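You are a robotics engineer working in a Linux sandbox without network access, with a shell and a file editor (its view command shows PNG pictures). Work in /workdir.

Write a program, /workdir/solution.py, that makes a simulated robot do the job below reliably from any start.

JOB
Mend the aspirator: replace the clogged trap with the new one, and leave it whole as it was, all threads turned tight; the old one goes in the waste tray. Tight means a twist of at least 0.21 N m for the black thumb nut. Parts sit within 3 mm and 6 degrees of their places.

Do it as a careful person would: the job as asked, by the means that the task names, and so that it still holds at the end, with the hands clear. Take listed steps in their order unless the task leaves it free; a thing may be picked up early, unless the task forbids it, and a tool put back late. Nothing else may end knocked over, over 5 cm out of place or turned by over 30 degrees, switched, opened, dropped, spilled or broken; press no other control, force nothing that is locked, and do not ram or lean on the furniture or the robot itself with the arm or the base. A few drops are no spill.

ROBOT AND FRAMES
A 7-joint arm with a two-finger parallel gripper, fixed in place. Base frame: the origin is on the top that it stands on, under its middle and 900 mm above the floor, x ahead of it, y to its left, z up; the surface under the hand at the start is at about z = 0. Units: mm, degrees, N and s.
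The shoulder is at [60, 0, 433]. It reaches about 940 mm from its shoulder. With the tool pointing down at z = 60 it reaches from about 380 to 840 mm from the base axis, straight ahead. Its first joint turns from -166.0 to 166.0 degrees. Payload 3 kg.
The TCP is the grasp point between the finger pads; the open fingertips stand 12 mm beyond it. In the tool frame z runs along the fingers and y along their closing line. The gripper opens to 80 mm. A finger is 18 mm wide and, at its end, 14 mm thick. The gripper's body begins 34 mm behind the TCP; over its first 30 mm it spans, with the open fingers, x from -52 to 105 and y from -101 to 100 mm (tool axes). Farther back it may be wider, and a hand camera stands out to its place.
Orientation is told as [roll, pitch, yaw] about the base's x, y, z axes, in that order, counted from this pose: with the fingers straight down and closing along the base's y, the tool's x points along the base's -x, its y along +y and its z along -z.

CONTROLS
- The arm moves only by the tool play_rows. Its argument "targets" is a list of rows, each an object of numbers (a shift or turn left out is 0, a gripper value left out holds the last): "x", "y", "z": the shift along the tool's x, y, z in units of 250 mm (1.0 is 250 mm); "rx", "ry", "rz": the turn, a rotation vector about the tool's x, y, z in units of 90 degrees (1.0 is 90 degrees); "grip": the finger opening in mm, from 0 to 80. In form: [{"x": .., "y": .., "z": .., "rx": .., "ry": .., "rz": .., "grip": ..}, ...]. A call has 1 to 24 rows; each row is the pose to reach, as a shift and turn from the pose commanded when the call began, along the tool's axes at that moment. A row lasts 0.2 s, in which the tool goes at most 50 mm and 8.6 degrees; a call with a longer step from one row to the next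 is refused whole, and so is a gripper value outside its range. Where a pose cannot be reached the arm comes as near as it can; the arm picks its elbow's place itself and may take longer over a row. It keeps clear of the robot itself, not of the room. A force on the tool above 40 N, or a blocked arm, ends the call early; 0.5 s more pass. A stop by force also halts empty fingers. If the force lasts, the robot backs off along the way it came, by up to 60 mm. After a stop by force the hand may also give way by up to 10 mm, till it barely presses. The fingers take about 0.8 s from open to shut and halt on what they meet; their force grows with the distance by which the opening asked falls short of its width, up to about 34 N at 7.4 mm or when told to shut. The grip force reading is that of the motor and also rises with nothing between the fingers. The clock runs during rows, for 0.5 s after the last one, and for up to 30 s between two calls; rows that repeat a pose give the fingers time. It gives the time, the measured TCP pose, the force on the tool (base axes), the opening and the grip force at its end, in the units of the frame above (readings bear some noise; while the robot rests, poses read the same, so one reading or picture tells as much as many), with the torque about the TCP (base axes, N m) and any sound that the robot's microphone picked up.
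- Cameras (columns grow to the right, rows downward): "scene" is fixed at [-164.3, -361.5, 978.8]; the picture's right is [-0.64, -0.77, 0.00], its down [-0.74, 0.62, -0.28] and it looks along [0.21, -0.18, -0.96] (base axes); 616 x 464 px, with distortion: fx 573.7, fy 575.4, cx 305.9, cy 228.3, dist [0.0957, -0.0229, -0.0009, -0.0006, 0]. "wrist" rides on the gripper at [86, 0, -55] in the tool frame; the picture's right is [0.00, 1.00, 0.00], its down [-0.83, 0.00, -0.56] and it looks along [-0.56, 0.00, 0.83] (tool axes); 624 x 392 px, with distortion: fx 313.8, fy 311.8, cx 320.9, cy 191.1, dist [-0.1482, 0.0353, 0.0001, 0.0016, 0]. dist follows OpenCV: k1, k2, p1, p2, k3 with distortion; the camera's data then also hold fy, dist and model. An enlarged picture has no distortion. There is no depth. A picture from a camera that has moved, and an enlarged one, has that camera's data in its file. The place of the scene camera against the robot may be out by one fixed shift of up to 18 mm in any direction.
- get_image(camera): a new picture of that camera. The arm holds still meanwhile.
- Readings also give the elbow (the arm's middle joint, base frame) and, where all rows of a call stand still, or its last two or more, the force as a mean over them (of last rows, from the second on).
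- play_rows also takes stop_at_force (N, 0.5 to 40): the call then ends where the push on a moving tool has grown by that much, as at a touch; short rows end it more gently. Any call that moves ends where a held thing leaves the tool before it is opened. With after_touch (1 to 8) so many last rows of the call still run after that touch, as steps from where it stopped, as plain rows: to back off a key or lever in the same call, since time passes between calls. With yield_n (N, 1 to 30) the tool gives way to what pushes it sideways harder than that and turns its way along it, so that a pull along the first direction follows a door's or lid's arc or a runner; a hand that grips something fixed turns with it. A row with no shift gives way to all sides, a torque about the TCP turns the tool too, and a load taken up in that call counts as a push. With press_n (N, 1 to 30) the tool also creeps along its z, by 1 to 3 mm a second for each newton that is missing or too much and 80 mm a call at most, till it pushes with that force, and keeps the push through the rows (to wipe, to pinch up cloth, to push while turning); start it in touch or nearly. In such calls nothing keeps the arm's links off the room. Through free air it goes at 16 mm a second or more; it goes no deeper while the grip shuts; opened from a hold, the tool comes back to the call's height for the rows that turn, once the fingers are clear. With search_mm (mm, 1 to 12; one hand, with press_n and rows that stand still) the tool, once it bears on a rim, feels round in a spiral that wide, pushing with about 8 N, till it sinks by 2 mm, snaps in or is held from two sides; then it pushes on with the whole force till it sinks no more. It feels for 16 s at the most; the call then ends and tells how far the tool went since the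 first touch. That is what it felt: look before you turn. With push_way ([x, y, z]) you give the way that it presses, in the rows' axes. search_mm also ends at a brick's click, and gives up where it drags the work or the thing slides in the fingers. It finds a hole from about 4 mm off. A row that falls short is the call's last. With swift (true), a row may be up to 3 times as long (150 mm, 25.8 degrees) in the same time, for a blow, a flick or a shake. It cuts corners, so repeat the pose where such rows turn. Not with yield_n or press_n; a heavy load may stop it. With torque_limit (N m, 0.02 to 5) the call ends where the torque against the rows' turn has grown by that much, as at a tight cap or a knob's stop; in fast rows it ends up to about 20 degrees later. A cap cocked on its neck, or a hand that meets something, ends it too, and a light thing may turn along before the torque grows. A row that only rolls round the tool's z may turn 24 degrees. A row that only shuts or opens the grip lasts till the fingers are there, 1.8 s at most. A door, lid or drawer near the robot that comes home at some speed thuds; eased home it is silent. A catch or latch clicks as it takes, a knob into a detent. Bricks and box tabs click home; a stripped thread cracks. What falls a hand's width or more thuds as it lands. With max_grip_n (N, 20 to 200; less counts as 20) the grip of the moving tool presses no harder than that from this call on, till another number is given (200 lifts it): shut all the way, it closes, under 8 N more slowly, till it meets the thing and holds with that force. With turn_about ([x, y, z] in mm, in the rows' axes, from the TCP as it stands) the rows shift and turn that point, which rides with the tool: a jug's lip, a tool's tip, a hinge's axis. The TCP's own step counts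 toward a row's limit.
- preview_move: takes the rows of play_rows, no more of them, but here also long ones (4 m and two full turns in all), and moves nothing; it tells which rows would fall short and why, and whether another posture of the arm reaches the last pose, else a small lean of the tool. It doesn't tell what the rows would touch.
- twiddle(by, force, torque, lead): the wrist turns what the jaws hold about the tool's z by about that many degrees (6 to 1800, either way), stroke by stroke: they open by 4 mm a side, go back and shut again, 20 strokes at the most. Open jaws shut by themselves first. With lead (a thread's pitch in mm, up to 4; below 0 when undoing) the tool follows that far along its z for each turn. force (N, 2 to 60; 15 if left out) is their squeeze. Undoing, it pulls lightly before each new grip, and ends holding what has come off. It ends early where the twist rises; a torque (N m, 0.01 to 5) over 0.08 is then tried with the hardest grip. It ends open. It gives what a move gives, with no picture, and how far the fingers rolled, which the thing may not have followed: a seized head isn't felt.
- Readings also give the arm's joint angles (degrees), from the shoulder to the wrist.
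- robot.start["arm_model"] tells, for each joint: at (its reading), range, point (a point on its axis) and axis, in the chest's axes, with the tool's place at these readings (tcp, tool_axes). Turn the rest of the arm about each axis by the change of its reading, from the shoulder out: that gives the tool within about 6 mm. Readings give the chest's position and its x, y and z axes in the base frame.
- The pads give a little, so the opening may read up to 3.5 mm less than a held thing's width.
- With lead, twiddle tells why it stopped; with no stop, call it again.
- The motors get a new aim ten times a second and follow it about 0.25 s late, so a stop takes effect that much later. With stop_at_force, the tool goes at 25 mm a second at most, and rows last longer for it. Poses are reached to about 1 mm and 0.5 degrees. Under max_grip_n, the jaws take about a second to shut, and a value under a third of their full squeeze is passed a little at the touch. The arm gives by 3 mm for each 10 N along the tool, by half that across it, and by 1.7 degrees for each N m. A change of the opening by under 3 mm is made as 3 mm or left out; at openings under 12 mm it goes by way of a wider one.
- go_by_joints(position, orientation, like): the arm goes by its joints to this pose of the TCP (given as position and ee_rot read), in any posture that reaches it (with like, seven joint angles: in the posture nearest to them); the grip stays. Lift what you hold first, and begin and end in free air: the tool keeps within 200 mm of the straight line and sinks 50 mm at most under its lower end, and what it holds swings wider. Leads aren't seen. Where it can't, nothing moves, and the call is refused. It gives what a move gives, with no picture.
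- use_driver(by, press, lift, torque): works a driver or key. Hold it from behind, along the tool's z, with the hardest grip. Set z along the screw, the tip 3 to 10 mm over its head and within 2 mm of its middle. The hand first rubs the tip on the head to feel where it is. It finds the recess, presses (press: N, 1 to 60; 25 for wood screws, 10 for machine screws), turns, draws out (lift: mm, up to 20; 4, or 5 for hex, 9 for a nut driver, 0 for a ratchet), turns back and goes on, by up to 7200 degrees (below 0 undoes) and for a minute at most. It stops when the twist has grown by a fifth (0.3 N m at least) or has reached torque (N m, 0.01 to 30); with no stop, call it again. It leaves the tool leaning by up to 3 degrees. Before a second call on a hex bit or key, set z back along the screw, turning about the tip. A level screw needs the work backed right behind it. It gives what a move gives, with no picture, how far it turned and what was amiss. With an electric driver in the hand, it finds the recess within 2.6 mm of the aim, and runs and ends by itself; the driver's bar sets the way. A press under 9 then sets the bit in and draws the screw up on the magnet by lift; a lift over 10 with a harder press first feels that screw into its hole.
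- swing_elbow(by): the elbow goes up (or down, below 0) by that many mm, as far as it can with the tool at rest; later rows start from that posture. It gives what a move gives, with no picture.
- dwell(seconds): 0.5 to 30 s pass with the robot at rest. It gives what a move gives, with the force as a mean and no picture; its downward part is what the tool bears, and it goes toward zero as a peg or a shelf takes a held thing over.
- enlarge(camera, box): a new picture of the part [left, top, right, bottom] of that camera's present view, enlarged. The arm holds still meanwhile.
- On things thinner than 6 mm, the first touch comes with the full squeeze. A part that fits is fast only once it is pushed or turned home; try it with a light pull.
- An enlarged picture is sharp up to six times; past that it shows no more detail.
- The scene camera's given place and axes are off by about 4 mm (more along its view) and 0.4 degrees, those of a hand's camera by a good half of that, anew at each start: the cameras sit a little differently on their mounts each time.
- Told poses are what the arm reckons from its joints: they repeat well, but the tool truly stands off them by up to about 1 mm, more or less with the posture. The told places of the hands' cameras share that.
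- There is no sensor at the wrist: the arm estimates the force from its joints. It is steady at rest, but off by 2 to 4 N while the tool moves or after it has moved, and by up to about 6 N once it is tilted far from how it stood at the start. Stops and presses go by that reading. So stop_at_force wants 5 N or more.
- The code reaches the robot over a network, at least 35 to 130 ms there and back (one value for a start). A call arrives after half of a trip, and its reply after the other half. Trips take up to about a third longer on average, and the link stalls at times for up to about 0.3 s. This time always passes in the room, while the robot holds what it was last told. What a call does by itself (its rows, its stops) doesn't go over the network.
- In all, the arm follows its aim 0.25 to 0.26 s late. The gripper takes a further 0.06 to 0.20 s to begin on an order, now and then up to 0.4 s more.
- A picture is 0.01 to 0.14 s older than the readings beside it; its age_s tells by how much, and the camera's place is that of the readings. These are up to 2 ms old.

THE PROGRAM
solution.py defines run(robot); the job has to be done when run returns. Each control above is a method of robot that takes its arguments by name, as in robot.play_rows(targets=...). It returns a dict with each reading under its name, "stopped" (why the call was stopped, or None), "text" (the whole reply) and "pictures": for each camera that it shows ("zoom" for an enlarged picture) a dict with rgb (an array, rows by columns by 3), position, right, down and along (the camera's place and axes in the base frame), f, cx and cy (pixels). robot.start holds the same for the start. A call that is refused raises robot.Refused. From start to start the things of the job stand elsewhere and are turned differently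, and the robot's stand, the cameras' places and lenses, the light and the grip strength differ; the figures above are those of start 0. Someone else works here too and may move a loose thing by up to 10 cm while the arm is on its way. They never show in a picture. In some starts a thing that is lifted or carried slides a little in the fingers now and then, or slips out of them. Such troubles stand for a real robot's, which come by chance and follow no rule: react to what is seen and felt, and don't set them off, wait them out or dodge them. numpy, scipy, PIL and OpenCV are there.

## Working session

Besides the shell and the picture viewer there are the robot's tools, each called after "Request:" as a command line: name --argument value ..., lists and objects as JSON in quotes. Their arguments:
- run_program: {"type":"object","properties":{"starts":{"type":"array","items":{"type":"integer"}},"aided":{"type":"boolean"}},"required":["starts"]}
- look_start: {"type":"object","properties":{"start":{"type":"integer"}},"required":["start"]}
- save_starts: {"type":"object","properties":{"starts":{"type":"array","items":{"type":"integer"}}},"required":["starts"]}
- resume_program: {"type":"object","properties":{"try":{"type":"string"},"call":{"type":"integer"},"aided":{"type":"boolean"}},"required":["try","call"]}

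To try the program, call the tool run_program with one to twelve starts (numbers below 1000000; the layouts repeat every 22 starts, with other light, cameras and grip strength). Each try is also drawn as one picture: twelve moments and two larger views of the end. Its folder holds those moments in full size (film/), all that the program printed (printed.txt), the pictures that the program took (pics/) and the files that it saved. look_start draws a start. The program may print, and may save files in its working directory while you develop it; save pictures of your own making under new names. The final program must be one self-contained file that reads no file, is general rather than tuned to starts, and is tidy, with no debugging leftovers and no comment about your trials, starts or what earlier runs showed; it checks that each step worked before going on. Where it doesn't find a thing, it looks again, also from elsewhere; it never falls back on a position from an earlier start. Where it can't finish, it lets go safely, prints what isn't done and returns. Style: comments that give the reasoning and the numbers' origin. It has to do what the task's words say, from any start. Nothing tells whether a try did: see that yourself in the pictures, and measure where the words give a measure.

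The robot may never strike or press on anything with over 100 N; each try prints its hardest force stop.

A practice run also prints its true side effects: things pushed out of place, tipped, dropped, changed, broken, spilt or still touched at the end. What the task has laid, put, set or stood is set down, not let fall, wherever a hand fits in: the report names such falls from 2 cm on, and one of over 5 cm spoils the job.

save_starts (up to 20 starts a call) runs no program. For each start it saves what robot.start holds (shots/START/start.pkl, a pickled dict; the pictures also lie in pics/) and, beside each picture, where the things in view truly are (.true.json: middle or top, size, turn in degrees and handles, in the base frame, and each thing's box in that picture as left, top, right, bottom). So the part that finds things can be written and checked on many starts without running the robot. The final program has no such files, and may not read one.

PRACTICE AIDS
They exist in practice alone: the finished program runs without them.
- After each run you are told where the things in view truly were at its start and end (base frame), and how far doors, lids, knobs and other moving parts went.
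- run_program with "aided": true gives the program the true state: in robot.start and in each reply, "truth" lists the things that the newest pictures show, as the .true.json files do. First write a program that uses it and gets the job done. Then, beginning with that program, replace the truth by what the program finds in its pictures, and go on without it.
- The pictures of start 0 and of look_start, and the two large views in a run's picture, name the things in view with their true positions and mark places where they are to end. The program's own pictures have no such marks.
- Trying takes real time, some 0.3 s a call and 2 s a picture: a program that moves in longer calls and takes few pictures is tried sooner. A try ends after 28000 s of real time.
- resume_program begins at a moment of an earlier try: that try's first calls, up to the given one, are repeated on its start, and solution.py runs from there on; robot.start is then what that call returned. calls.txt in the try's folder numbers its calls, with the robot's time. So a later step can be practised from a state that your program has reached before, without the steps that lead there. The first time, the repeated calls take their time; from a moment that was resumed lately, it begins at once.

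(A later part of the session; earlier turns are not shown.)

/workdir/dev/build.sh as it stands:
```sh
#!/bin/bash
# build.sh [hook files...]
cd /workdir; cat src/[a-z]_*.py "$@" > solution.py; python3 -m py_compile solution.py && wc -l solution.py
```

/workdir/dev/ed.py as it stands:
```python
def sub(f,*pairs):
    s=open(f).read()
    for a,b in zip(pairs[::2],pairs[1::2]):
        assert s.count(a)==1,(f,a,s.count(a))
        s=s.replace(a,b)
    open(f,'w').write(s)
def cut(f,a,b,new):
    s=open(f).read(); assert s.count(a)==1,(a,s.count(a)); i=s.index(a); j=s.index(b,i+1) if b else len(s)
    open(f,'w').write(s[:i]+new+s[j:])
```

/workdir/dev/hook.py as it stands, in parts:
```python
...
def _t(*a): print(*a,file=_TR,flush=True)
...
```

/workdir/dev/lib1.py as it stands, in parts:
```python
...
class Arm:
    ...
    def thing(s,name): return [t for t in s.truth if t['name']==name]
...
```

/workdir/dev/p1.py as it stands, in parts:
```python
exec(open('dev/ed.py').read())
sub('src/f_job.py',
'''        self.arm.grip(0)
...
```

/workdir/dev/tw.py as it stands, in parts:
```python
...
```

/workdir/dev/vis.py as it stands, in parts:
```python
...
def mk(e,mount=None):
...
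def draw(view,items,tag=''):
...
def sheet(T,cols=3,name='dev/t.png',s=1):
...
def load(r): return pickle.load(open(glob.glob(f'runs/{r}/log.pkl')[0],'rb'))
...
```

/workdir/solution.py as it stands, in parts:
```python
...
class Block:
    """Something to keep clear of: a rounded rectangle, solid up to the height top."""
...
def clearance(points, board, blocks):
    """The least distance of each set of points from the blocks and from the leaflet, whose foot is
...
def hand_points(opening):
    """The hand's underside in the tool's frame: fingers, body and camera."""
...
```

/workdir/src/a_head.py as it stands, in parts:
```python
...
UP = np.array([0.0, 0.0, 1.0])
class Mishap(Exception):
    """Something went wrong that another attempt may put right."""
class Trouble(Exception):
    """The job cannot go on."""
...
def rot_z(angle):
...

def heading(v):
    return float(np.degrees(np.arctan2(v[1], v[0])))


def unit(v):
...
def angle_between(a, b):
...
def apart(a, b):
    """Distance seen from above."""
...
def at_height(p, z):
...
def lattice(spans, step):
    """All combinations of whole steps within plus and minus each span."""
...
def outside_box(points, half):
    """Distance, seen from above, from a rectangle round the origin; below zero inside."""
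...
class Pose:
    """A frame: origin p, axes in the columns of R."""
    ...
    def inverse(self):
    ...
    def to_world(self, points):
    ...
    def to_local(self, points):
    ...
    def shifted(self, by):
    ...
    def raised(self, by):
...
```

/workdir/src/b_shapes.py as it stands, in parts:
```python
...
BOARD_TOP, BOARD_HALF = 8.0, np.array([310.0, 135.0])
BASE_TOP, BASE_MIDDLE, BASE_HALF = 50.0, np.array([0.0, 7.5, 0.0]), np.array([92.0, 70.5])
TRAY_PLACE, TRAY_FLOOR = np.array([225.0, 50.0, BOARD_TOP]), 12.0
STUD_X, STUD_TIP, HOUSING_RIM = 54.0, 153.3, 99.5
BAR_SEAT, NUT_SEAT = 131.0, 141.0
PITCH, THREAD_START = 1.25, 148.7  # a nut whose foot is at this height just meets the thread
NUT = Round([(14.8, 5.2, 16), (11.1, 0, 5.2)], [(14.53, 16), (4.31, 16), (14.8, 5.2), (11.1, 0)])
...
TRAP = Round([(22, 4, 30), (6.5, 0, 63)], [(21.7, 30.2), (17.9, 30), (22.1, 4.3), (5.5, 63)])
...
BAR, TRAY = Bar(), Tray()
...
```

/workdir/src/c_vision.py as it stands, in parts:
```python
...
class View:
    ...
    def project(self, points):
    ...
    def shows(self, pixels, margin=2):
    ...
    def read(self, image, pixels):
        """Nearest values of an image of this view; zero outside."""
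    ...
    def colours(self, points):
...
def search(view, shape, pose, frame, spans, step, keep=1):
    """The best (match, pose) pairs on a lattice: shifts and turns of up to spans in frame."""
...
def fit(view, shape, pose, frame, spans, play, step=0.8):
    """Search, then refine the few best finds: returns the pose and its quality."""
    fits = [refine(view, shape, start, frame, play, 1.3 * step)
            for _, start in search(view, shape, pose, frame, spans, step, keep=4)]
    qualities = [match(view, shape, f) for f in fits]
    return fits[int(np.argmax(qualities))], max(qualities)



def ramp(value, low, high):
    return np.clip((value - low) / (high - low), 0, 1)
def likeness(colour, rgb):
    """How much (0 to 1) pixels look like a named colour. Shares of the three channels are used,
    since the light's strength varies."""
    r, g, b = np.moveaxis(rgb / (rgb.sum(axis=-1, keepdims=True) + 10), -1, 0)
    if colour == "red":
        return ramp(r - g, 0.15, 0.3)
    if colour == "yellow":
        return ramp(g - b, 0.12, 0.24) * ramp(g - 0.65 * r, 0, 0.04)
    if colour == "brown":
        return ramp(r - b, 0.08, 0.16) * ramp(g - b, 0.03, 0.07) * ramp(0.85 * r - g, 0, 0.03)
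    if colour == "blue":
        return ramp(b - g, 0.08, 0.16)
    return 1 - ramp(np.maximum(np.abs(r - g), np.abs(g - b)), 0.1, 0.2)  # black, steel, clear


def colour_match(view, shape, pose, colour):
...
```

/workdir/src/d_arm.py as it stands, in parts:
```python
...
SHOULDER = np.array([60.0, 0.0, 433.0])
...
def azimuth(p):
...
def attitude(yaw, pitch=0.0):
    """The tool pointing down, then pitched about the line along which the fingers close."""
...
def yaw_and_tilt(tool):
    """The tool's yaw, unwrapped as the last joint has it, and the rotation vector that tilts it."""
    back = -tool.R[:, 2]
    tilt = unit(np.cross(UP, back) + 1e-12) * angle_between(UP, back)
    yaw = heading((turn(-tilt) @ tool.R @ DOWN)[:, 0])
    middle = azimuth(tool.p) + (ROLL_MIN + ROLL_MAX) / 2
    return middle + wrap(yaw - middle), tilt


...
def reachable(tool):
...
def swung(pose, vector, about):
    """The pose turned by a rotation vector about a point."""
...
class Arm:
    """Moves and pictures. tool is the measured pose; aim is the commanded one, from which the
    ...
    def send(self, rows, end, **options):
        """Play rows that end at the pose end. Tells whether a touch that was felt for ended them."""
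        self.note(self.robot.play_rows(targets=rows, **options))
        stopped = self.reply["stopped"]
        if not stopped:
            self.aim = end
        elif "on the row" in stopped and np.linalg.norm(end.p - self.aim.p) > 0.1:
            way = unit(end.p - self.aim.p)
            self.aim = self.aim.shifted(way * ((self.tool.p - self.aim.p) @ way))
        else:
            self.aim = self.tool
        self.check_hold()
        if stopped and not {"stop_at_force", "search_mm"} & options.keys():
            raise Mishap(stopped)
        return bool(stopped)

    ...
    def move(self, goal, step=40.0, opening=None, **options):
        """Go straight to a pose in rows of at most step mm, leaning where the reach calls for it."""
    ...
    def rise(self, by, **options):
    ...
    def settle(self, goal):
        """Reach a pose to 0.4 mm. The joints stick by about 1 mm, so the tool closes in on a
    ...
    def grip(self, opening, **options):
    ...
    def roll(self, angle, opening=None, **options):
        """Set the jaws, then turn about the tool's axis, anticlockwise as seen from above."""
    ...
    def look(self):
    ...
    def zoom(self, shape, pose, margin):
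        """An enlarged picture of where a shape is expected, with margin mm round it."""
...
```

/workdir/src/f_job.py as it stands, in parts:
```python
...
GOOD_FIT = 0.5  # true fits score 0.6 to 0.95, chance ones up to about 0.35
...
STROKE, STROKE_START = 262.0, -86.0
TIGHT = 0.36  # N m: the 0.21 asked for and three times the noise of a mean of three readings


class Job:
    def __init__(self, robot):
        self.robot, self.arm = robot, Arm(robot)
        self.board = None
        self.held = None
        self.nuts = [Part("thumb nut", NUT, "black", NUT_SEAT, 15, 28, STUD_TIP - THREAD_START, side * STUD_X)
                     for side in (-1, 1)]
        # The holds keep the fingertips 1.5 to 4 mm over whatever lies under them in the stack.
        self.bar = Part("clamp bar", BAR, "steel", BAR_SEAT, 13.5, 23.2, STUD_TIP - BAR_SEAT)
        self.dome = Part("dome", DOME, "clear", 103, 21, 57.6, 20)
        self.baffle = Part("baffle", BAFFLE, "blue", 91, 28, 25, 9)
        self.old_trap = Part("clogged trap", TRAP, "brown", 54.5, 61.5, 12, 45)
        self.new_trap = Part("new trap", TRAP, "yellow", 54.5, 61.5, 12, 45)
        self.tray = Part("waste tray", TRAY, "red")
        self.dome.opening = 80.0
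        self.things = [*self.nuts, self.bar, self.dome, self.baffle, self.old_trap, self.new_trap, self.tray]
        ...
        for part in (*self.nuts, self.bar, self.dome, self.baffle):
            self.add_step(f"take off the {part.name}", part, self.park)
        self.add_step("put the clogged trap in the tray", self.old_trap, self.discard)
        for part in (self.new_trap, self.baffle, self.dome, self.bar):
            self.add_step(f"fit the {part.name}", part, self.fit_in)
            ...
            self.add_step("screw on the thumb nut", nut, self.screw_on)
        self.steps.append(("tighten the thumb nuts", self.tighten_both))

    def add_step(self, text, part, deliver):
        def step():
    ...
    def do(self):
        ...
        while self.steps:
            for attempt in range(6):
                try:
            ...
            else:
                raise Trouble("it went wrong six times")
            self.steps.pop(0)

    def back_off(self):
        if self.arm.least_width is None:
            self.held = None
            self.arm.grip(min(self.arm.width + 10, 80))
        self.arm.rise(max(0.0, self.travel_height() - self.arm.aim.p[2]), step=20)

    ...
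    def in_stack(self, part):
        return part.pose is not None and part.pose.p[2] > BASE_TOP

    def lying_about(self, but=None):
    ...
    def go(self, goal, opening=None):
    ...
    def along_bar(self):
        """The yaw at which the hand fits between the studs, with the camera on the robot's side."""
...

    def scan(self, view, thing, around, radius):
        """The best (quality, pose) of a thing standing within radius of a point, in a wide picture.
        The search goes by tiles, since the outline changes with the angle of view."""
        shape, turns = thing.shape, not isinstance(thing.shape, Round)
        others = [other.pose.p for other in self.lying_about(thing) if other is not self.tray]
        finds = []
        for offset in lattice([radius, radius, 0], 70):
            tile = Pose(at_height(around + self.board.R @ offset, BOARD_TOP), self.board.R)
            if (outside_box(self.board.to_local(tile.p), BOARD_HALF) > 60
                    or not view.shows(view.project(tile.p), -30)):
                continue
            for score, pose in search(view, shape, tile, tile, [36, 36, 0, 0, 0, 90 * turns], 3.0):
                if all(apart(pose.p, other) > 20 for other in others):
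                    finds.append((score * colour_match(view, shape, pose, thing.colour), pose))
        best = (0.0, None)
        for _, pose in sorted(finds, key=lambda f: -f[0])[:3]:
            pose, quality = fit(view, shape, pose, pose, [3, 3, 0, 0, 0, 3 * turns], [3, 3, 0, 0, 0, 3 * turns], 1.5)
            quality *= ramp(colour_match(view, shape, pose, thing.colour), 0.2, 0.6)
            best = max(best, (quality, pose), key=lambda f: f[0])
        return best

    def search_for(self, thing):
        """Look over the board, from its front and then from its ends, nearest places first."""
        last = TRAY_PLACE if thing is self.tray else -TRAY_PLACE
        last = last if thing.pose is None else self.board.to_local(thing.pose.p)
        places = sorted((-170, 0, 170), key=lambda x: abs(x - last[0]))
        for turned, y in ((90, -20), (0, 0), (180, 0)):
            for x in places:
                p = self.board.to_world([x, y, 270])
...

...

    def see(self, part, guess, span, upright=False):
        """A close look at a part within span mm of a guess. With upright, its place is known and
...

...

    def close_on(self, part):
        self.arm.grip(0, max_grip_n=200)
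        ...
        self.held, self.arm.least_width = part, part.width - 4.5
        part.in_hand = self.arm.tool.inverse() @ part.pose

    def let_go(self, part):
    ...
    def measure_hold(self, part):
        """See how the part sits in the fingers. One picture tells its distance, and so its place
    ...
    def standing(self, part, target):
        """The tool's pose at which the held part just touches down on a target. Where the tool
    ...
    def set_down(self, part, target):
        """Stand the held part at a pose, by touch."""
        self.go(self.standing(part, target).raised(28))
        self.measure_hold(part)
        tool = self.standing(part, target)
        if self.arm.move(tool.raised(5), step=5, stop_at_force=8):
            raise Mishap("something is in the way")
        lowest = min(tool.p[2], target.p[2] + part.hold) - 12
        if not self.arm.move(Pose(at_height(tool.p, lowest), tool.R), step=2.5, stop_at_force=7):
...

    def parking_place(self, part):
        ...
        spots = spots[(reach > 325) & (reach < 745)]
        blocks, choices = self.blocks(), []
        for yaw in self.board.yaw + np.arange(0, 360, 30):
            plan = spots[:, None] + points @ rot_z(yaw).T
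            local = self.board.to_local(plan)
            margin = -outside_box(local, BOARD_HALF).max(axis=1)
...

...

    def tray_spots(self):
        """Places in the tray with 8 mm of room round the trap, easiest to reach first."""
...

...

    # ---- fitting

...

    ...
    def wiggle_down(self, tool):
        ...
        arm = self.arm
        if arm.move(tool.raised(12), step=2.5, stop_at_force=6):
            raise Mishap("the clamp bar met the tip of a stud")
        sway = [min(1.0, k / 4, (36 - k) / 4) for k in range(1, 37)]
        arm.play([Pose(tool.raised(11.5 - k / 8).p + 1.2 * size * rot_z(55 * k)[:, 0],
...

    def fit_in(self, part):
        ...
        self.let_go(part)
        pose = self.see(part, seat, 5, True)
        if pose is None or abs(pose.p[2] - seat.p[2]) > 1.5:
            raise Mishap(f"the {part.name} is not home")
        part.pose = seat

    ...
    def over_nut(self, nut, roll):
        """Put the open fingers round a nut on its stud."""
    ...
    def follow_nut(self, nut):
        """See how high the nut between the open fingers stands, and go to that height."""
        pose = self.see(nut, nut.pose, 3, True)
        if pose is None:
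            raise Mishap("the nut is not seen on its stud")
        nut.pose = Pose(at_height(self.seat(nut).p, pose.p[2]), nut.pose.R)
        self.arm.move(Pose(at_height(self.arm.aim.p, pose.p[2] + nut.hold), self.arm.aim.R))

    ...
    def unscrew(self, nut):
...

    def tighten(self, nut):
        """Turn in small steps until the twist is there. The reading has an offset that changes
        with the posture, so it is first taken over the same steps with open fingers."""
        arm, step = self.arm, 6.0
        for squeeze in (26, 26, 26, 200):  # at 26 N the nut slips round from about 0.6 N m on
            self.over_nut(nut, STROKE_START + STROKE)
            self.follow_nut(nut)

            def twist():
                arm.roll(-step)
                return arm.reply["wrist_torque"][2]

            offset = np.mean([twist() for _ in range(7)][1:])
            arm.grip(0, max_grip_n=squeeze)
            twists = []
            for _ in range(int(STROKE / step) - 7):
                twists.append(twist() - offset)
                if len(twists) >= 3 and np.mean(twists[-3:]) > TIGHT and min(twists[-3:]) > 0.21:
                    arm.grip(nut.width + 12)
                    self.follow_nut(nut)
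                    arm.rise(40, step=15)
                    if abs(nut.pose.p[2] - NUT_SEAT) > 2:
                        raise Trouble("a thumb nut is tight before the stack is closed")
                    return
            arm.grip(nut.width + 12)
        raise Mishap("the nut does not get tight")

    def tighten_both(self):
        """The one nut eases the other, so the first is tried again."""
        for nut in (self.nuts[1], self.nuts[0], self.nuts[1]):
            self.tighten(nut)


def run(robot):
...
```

```bash
cd /workdir && for s in 22 23 24 25 27 28 29 30 31 32 33; do grep -h "take/see TRAP" runs/014_start$s/trace.txt | head -1 | cut -c1-100; done; cat > dev/h5.py <<'EOF'
exec(open('dev/vis.py').read())
T=[]
for s in (22,23,24,25,27,28,29,30,31,32,33):
    L=load(f'014_start{s}'); e=[e for e in L if e['tag'].endswith('discard/see')][0]; v=mk(e)
    tray=Pose(*e['fits'][0][1:3]); 
    pts=tray.to_world(lattice([*(TRAY.half-8),0],4)+15*UP); c=v.colours(pts); c=c[c.sum(1)>0]
    sh=c/(c.sum(1,keepdims=True)+10); red=likeness('red',c)>0.5
    e2=[e for e in L if e['tag'].endswith('discard/set_down/measure_hold')][0]; v2=mk(e2); p=Pose(*e2['fits'][0][1:3]); c2=v2.colours(p.to_world(TRAP.body)); s2=c2/(c2.sum(1,keepdims=True)+10)
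    print(s,'tray',np.percentile(sh[red],[5,50,95],axis=0).T.round(2).tolist(),'trap',np.median(s2,0).round(2), 'brown on tray %.2f'%likeness('brown',c[red]).mean(),'on trap %.2f'%likeness('brown',c2).mean())
    if s in(22,23,25,28,31,33): T.append(draw(v,[(TRAY,tray)],str(s)))
sheet(T,3,s=0.7)
EOF
python3 dev/h5.py
```

```text
  fit 51 take/see TRAP q 0.84 board [-0.82, -0.2, 54.91] d [-0.82, -0.2, 0.41] tilt 0.0 hand [0.82, 
  fit 51 take/see TRAP q 0.82 board [0.23, 0.12, 54.81] d [0.23, 0.12, 0.31] tilt 0.0 hand [-0.29, 0
  fit 51 take/see TRAP q 0.87 board [0.53, -0.19, 54.75] d [0.53, -0.19, 0.25] tilt 0.0 hand [0.42, 
  fit 51 take/see TRAP q 0.78 board [0.28, -0.14, 54.68] d [0.28, -0.14, 0.18] tilt 0.0 hand [0.24, 
  fit 51 take/see TRAP q 0.76 board [0.07, -0.12, 54.9] d [0.07, -0.12, 0.4] tilt 0.0 hand [0.14, 0.
  fit 51 take/see TRAP q 0.80 board [0.41, 0.01, 53.91] d [0.41, 0.01, -0.59] tilt 0.0 hand [-0.25, 
  fit 51 take/see TRAP q 0.86 board [0.29, -0.03, 54.78] d [0.29, -0.03, 0.28] tilt 0.0 hand [-0.19,
  fit 51 take/see TRAP q 0.85 board [-0.07, -0.12, 55.21] d [-0.07, -0.12, 0.71] tilt 0.0 hand [0.39
  fit 51 take/see TRAP q 0.78 board [0.06, -0.05, 54.26] d [0.06, -0.05, -0.24] tilt 0.0 hand [0.45,
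  fit 51 take/see TRAP q 0.83 board [-0.55, -0.13, 55.23] d [-0.55, -0.13, 0.73] tilt 0.0 hand [0.59
  fit 51 take/see TRAP q 0.82 board [0.52, 0.02, 55.2] d [0.52, 0.02, 0.7] tilt 0.0 hand [0.62, 0.22
22 tray [[0.52, 0.55, 0.59], [0.2, 0.22, 0.23], [0.18, 0.2, 0.22]] trap [0.41 0.31 0.22] brown on tray 0.01 on trap 0.71
23 tray [[0.57, 0.61, 0.63], [0.19, 0.2, 0.22], [0.14, 0.15, 0.17]] trap [0.44 0.31 0.18] brown on tray 0.46 on trap 0.76
24 tray [[0.55, 0.62, 0.63], [0.19, 0.2, 0.22], [0.15, 0.16, 0.19]] trap [0.41 0.32 0.23] brown on tray 0.15 on trap 0.70
25 tray [[0.56, 0.61, 0.63], [0.18, 0.2, 0.22], [0.15, 0.16, 0.18]] trap [0.43 0.31 0.21] brown on tray 0.18 on trap 0.76
27 tray [[0.56, 0.61, 0.63], [0.19, 0.2, 0.21], [0.14, 0.15, 0.18]] trap [0.43 0.33 0.21] brown on tray 0.47 on trap 0.71
28 tray [[0.55, 0.58, 0.62], [0.19, 0.21, 0.22], [0.15, 0.18, 0.19]] trap [0.42 0.31 0.21] brown on tray 0.12 on trap 0.76
29 tray [[0.56, 0.62, 0.63], [0.19, 0.2, 0.22], [0.14, 0.15, 0.19]] trap [0.43 0.32 0.2 ] brown on tray 0.40 on trap 0.75
30 tray [[0.53, 0.61, 0.63], [0.19, 0.2, 0.22], [0.14, 0.15, 0.2]] trap [0.4  0.32 0.2 ] brown on tray 0.32 on trap 0.55
31 tray [[0.56, 0.62, 0.65], [0.18, 0.2, 0.22], [0.13, 0.15, 0.18]] trap [0.42 0.32 0.2 ] brown on tray 0.46 on trap 0.67
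32 tray [[0.51, 0.53, 0.59], [0.2, 0.23, 0.24], [0.18, 0.21, 0.22]] trap [0.4  0.31 0.23] brown on tray 0.00 on trap 0.60
33 tray [[0.55, 0.6, 0.61], [0.19, 0.2, 0.22], [0.15, 0.16, 0.18]] trap [0.42 0.32 0.2 ] brown on tray 0.30 on trap 0.69
```

View /workdir/dev/t.png

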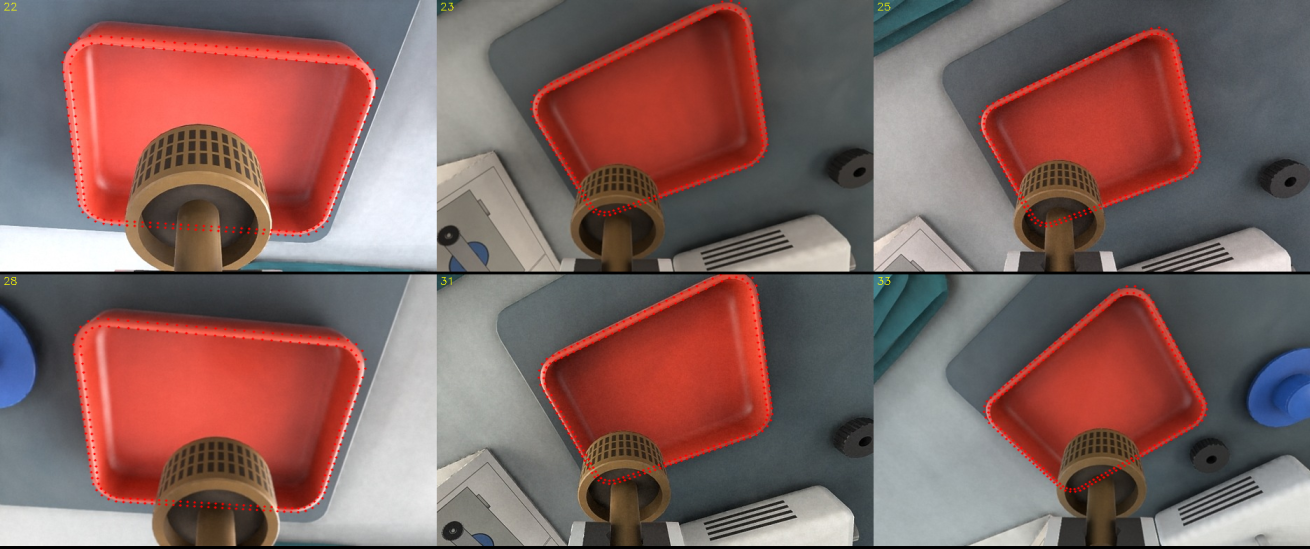

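```bash
cd /workdir && cp -r src dev/src_014 && cat > dev/p2.py <<'EOF'
exec(open('dev/ed.py').read())
sub('src/c_vision.py',
'''        return ramp(r - b, 0.08, 0.16) * ramp(g - b, 0.03, 0.07) * ramp(0.85 * r - g, 0, 0.03)''',
'''        return ramp(g - b, 0.03, 0.07) * ramp(0.85 * r - g, 0, 0.03) * ramp(g - r, -0.25, -0.18)''',
'''max(qualities)



def ramp''','''max(qualities)


def ramp''')
sub('src/a_head.py',
'''def heading(v):''','''def turn_onto(a, b):
    """The rotation vector that takes direction a to direction b the shortest way."""
    return unit(np.cross(a, b) + 1e-12) * angle_between(a, b)


def heading(v):''')
sub('src/d_arm.py',
'''    back = -tool.R[:, 2]
    tilt = unit(np.cross(UP, back) + 1e-12) * angle_between(UP, back)
''','''    tilt = turn_onto(UP, -tool.R[:, 2])
''',
'''        if stopped and not {"stop_at_force", "search_mm"} & options.keys():
''','''        if stopped and ("left the tool" in stopped or not {"stop_at_force", "search_mm"} & options.keys()):
''')
f='src/f_job.py'
sub(f,
'''        self.add_step("put the clogged trap in the tray", self.old_trap, self.discard)
''','''        self.steps.append(("put the clogged trap in the tray", self.dispose))
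''',
'''        self.steps.append(("tighten the thumb nuts", self.tighten_both))
''','''        self.steps.append(("tighten the thumb nuts", self.tighten_both))
        self.steps.append(("see that the clogged trap is still in the tray", self.dispose))
''',
'''            for attempt in range(6):''','''            for attempt in range(8):''',
'"it went wrong six times"','"it went wrong eight times"',
'''        if self.arm.least_width is None:
            self.held = None
            self.arm.grip''','''        if self.arm.least_width is None:
            if self.held is not None:
                self.held.pose, self.held = self.landing(self.held), None
            self.arm.grip''',
'''        return part.pose is not None and part.pose.p[2] > BASE_TOP
''','''        return part.pose is not None and part.pose.p[2] > BASE_TOP + 2

    def level_under(self, p):
        """The height of what carries a thing that lies about here."""
        local, tray = self.board.to_local(p), self.tray.pose
        if outside_box(local - BASE_MIDDLE, BASE_HALF) < 0:
            return BASE_TOP
        if tray is not None and apart(p, tray.p) < TRAY.radius and outside_box(tray.to_local(p), TRAY.half) < 0:
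            return tray.p[2] + TRAY_FLOOR
        return BOARD_TOP if outside_box(local, BOARD_HALF) < 0 else 0.0

    def landing(self, part):
        """Where to look first for a part that has left the fingers."""
        pose, seat = self.arm.tool @ part.in_hand, self.seat(part)
        if apart(pose.p, seat.p) < 15:
            return seat
        return Pose(at_height(pose.p, self.level_under(pose.p)), rot_z(pose.yaw))
''')
sub('src/b_shapes.py',"np.array([225.0, 50.0, BOARD_TOP]), 12.0","np.array([225.0, 50.0, BOARD_TOP]), 4.0")
cut(f,'    def scan(self, view','    def search_for(self','''    def scan(self, view, thing, around, radius):
        """The best (quality, pose) of a thing standing within radius of a point, in a wide picture.
        The search goes by tiles, since the outline changes with the angle of view."""
        shape, turns = thing.shape, not isinstance(thing.shape, Round)
        others = [other.pose.p for other in self.lying_about(thing) if other is not self.tray]
        finds = []
        for offset in lattice([radius, radius, 0], 70):
            middle = around + self.board.R @ offset
            local = self.board.to_local(middle)
            on_base = shape is NUT and outside_box(local - BASE_MIDDLE, BASE_HALF) < 36
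            for level in (BOARD_TOP, BASE_TOP)[:1 + on_base]:
                tile = Pose(at_height(middle, level), self.board.R)
                if outside_box(local, BOARD_HALF) > 100 or not view.shows(view.project(tile.p), -30):
                    continue
                for score, pose in search(view, shape, tile, tile, [36, 36, 0, 0, 0, 90 * turns], 3.0):
                    if all(apart(pose.p, p) > 20 for p in others) and abs(self.level_under(pose.p) - level) < 10:
                        finds.append((score * colour_match(view, shape, pose, thing.colour), pose))
        best = (0.0, None)
        for _, pose in sorted(finds, key=lambda f: -f[0])[:3]:
            if thing is not self.tray:  # along the line of sight to the level that it is over
                sight = pose.p + shape.height / 2 * UP - view.camera.p
                pose = pose.shifted(sight * (self.level_under(pose.p) - pose.p[2]) / sight[2])
            pose, quality = fit(view, shape, pose, pose, [3, 3, 0, 0, 0, 3 * turns], [3, 3, 0, 0, 0, 3 * turns], 1.5)
            quality *= ramp(colour_match(view, shape, pose, thing.colour), 0.2, 0.6)
            best = max(best, (quality, pose), key=lambda f: f[0])
        return best

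''')
cut(f,'    def see(self, part, guess','    def close_on(self','''    def see(self, part, span):
        """A close look at a part that lies about, within span mm of where it was. Returns its pose,
        or None."""
        spin = 0 if isinstance(part.shape, Round) else 1
        view = self.arm.zoom(part.shape, part.pose, span + 3)
        pose, quality = fit(view, part.shape, part.pose, part.pose, [span, span, 0, 0, 0, 0.6 * span * spin],
                            [3, 3, 0.3, 0, 0, 3 * spin], 1.0)
        return pose if quality > GOOD_FIT else None

    def see_in_stack(self, part, low=0.0, high=9.0):
        """A close look at a part from low to high mm over its seat. As a rule it is centred and
        level there, and only its height is in question. Returns its pose, or None."""
        seat, spin = self.seat(part), part is self.bar
        guess, span = seat.raised((low + high) / 2), (high - low) / 2
        view = self.arm.zoom(part.shape, guess, span + 3)
        pose, quality = fit(view, part.shape, guess, guess, [1, 1, span, 0, 0, 0], [0.3, 0.3, 3, 0, 0, spin], 1.0)
        if quality > GOOD_FIT:
            return seat.raised(pose.p[2] - seat.p[2])
        guess = seat.raised(min(part.entry, 20) / 2 + 5)
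        pose, quality = fit(self.arm.zoom(part.shape, guess, 24), part.shape, guess, guess,
                            [8, 8, 14, 15, 15, 0], [3, 3, 3, 3, 3, spin], 2.0)
        return pose if quality > GOOD_FIT + 0.1 else None

    def is_home(self, part, pose):
        """A low reading is no fault: a part's edges may be mistaken for those just under them."""
        return pose.p[2] < part.place[2] + 1.5 and pose.tilt < 3 and apart(pose.p, self.seat(part).p) < 2

    # ---- taking

    def grasp_for(self, part):
        """The tool's pose to grip a part: in the stack along the bar, on the board with the most
        room, as upright as the reach allows and, if that does as well, as it was let go."""
        p = part.pose.to_world(part.hold * UP)
        if self.in_stack(part):
            return Pose(p, attitude(self.along_bar()))
        yaws = part.pose.yaw + (np.array([0, 180]) if part is self.bar else np.arange(0, 360, 10))
        wanted = self.arm.aim if part.last_grasp is None else part.last_grasp
        blocks, hand = self.blocks(part), hand_points(part.opening)
        best = (-np.inf, None)
        for yaw in yaws:
            for pitch in range(-44, 45, 4):
                tool = Pose(p + 9 * np.sin(np.radians(abs(pitch))) * UP * (part.hold < 20), attitude(yaw, pitch))
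                if reachable(tool):
                    room = min(clearance(tool.to_world(hand), self.board, blocks), 10)
                    swing = min(angle_between(tool.R[:, 1], wanted.R[:, 1]), 30)
                    best = max(best, (room - 0.5 * abs(pitch) - 0.1 * swing, tool), key=lambda f: f[0])
        if best[1] is None:
            raise Trouble(f"the {part.name} is out of reach")
        return best[1]

    def locate(self, part):
        """Hover over a part and see just how it lies; if it is gone, search for it."""
        for _ in range(3):
            tool = self.grasp_for(part)
            self.go(tool.raised(75), part.opening)
            pose = self.see_in_stack(part) if self.in_stack(part) else self.see(part, 12)
            if pose is not None:
                home = self.in_stack(part) and self.is_home(part, pose)
                part.pose, part.last_grasp = self.seat(part) if home else pose, tool
                return
            self.search_for(part)
        raise Mishap(f"the {part.name} is not seen from close by")

    def take(self, part):
        self.locate(part)
        arm, stacked = self.arm, self.in_stack(part)
        if stacked and part in self.nuts and part.pose.p[2] < THREAD_START + 2:
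            return self.unscrew(part)
        tool = self.grasp_for(part)
        over = part.shape.height - part.hold + 18  # the fingertips 6 mm over its top
        self.go(tool.raised(over))
        arm.settle(tool.raised(over))
        if not stacked:
            pose = self.see(part, 5)
            if pose is None or apart(pose.p, part.pose.p) > 2:
                raise Mishap(f"the {part.name} has moved")
        if arm.move(tool, step=4, stop_at_force=9):
            raise Mishap("the fingers met something")
        arm.settle(tool)
        self.close_on(part)
        if arm.rise(part.entry + 8 if stacked else 20, step=5, stop_at_force=20):
            raise Mishap(f"the {part.name} is stuck")

''')
sub(f,
'''        part.in_hand = self.arm.tool.inverse() @ part.pose
''','''        # The jaws turn it square to their faces and centre it between them.
        held = self.arm.tool.inverse() @ part.pose
        axis, middle = held.R[:, 2], held.to_world(part.hold * UP)
        part.in_hand = swung(held, turn_onto(axis, axis * [1, 0, 1]), middle).shifted(middle * [0, -1, 0])
''',
'''        self.measure_hold(part)
        tool = self.standing(part, target)
        if self.arm.move(tool.raised(5), step=5, stop_at_force=8):
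            raise Mishap("something is in the way")
''','''        seen = self.measure_hold(part)
        tool = self.standing(part, target)
        if seen and self.arm.move(tool.raised(5), step=3, stop_at_force=8):
            raise Mishap("something is in the way")
''',
'''        blocks, choices = self.blocks(), []
''','''        blocks, choices = self.blocks(), []
        if self.in_stack(self.old_trap):  # it will stand out of the tray when the part is fetched
            blocks.append(Block(Pose(self.tray_spot()), TRAP.half, TRAP.radius, BOARD_TOP + 4 + TRAP.height))
''')
cut(f,'    def tray_spots(self)','    # ---- fitting','''    def tray_spot(self):
        """The place in the tray, with 8 mm of room round the trap, that is easiest to reach."""
        tray = self.tray.pose
        spots = tray.to_world(lattice([*(TRAY.half - 3 - TRAP.radius - 8), 0], 4) + TRAY_FLOOR * UP)
        return min(spots, key=lambda p: apart(p, tray.p) + 5 * max(320 - apart(p, SHOULDER), apart(p, SHOULDER) - 740, 0))

    def over_tray(self, tool_for):
        """Go to the pose that tool_for gives for the place in the tray, and follow the tray if it
        has moved."""
        for _ in range(3):
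            self.go(tool_for(self.tray_spot()))
            pose = self.see(self.tray, 12)
            if pose is None:
                self.search_for(self.tray)
            else:
                moved, self.tray.pose = apart(pose.p, self.tray.pose.p), pose
                if moved < 5:
                    return
        raise Mishap("the tray is not seen from close by")

    def trap_in_tray(self):
        """Standing or lying, the brown trap covers a sixth of the tray or more."""
        self.over_tray(lambda spot: Pose(at_height(spot, 200), attitude(azimuth(spot))))
        inside = self.tray.pose.to_world(lattice([*(TRAY.half - 6), 0], 3) + 20 * UP)
        return likeness("brown", self.arm.look().colours(inside)).mean() > 0.06

    def dispose(self):
        trap = self.old_trap
        if self.held is not trap:
            if not self.in_stack(trap) and self.trap_in_tray():
                return
            self.take(trap)
        self.measure_hold(trap)

        def facing_out(spot):
            return Pose(spot, rot_z(azimuth(spot) - yaw_and_tilt(trap.in_hand.inverse())[0]))

        self.over_tray(lambda spot: self.standing(trap, facing_out(spot)).raised(60))
        self.set_down(trap, facing_out(self.tray_spot()))
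        if not self.trap_in_tray():
            raise Mishap("it is not seen in the tray")

''')
sub(f,
'''        if arm.move(tool.raised(12), step=2.5, stop_at_force=6):
            raise Mishap("the clamp bar met the tip of a stud")
''','''        for k in range(1, 8):  # if it meets a stud's tip, it tries again a little to one side
            if not arm.move(Pose(at_height(arm.aim.p, tool.p[2] + 12), tool.R), step=2.5, stop_at_force=6):
                break
            arm.rise(3)
            arm.settle(tool.raised(self.bar.entry + 3).shifted(0.9 * rot_z(137.5 * k)[:, 0]))
        else:
            raise Mishap("the clamp bar does not go over the studs")
''',
'''        pose = self.see(part, seat, 5, True)
        if pose is None or abs(pose.p[2] - seat.p[2]) > 1.5:
''','''        pose = self.see_in_stack(part, -4, 6)
        if pose is None or not self.is_home(part, pose):
''',
'''        pose = self.see(nut, nut.pose, 3, True)
        if pose is None:
            raise Mishap("the nut is not seen on its stud")
        nut.pose = Pose(at_height(self.seat(nut).p, pose.p[2]), nut.pose.R)
''','''        height = nut.pose.p[2] - NUT_SEAT
        pose = self.see_in_stack(nut, height - 3, height + 3)
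        if pose is None or pose.tilt > 5:
            raise Mishap("the nut is not seen level on its stud")
        nut.pose = pose
''',
'''TIGHT = 0.36  # N m: the 0.21 asked for and three times the noise of a mean of three readings
''','''TIGHT = 0.36  # N m: the 0.21 asked for and twice the noise of a reading
''')
cut(f,'    def tighten(self, nut)','    def tighten_both','''    def tighten(self, nut):
        """Turn in small steps, with the jaws as a slipping clutch. The nut's eight flats are 11 mm
        long: to push jaws that squeeze with 25 N apart, it has to resist with 0.28 N m, and with
        friction that makes about 0.5. So it is tight once the jaws ride up from its flats and the
        wrist confirms the twist. That reading has an offset, which is first taken with open jaws."""
        arm, step = self.arm, 6.0

        def twist():
            arm.roll(-step)
            return arm.reply["wrist_torque"][2]

        for squeeze in (25, 25, 25, 200):
            self.over_nut(nut, STROKE_START + STROKE)
            self.follow_nut(nut)
            offset = np.mean([twist() for _ in range(7)][1:])
            arm.grip(0, max_grip_n=squeeze)
            twists, widths, tight = [], [arm.width], False
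            while not tight and len(twists) < STROKE / step - 8:
                twists.append(twist() - offset)
                widths.append(arm.width)
                flats = min(widths[-4:])
                riding_up = flats < nut.width - 0.3 and arm.width > flats + 0.6 and arm.width > widths[-2]
                tight = riding_up and max(twists[-4:]) > TIGHT or np.mean(twists[-3:]) > 0.65
            arm.grip(nut.width + 12)
            if tight:
                self.follow_nut(nut)
                arm.rise(40, step=15)
                if nut.pose.p[2] > NUT_SEAT + 2:
                    raise Trouble("a thumb nut is tight before the stack is closed")
                return
        raise Mishap("the nut does not get tight")

''')
EOF
python3 dev/p2.py && grep -n "TRAY_FLOOR\|tray_spots\|self.see(" src/*.py
cat > dev/x2.py <<'EOF'

# ---- practice only: drop the held part now and then, to try the recovery
_rng=np.random.default_rng(int(_tm.time()*1e6)%2**31); _move=Arm.move; _drops={}; _plan={}
_PD=0.4
def _mv(self,goal,*a,**k):
    j=_J[0]; part=j.held
    if part is None or self.least_width is None or apart(goal.p,self.aim.p)>3 or abs(goal.p[2]-self.aim.p[2])<6: return _move(self,goal,*a,**k)
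    key=(len(j.steps),'up' if goal.p[2]>self.aim.p[2] else 'down')
    if key not in _plan: _plan[key]=_rng.uniform(5,28) if _rng.random()<_PD/2 else None
    h=_plan[key]
    if h is None: return _move(self,goal,*a,**k)
    foot=(self.aim@part.in_hand).p; over=apart(foot,j.seat(part).p)<15
    base=(THREAD_START if part in j.nuts else part.place[2]) if over else j.level_under(foot)
    z=self.aim.p[2]+base+h-foot[2]
    if not min(self.aim.p[2],goal.p[2])<z<max(self.aim.p[2],goal.p[2]): return _move(self,goal,*a,**k)
    _plan[key]=None
    if _move(self,Pose(at_height(self.aim.p,z),self.aim.R),*a,**k): return True
    print('DROP',part.name,key[1],'stack' if over else 'ground','%.0f'%h); _t('DROP',part.name,key[1],over,h)
    self.robot.play_rows(targets=[{'grip':min(self.width+6,80)}]); self.robot.play_rows(targets=[{'grip':0.0}])
    r=self.robot.get_image(camera='wrist')
    _t('TRUTH',[t for t in r.get('truth',[]) if part.name in str(t)])
    return _move(self,goal,*a,**k)
Arm.move=_mv
EOF
dev/build.sh dev/hook.py dev/x2.py; python3 -m pyflakes solution.py 2>/dev/null | head
```

```text
src/b_shapes.py:110:TRAY_PLACE, TRAY_FLOOR = np.array([225.0, 50.0, BOARD_TOP]), 4.0
src/f_job.py:94:            return tray.p[2] + TRAY_FLOOR
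src/f_job.py:294:            pose = self.see_in_stack(part) if self.in_stack(part) else self.see(part, 12)
src/f_job.py:312:            pose = self.see(part, 5)
src/f_job.py:427:        spots = tray.to_world(lattice([*(TRAY.half - 3 - TRAP.radius - 8), 0], 4) + TRAY_FLOOR * UP)
src/f_job.py:435:            pose = self.see(self.tray, 12)
1419 solution.py
```

```bash
cd /workdir && python3 - <<'EOF'
exec(open('dev/ed.py').read())
sub('src/f_job.py','''                    swing = min(angle_between(tool.R[:, 1], wanted.R[:, 1]), 30)
                    best = max(best, (room - 0.5 * abs(pitch) - 0.1 * swing, tool), key=lambda f: f[0])
''','''                    swing = angle_between(tool.R[:, 1], wanted.R[:, 1])
                    best = max(best, (2 * room - abs(pitch) - 0.6 * np.sqrt(swing), tool), key=lambda f: f[0])
''')
EOF
dev/build.sh dev/hook.py dev/x2.py
```

```text
1419 solution.py
```

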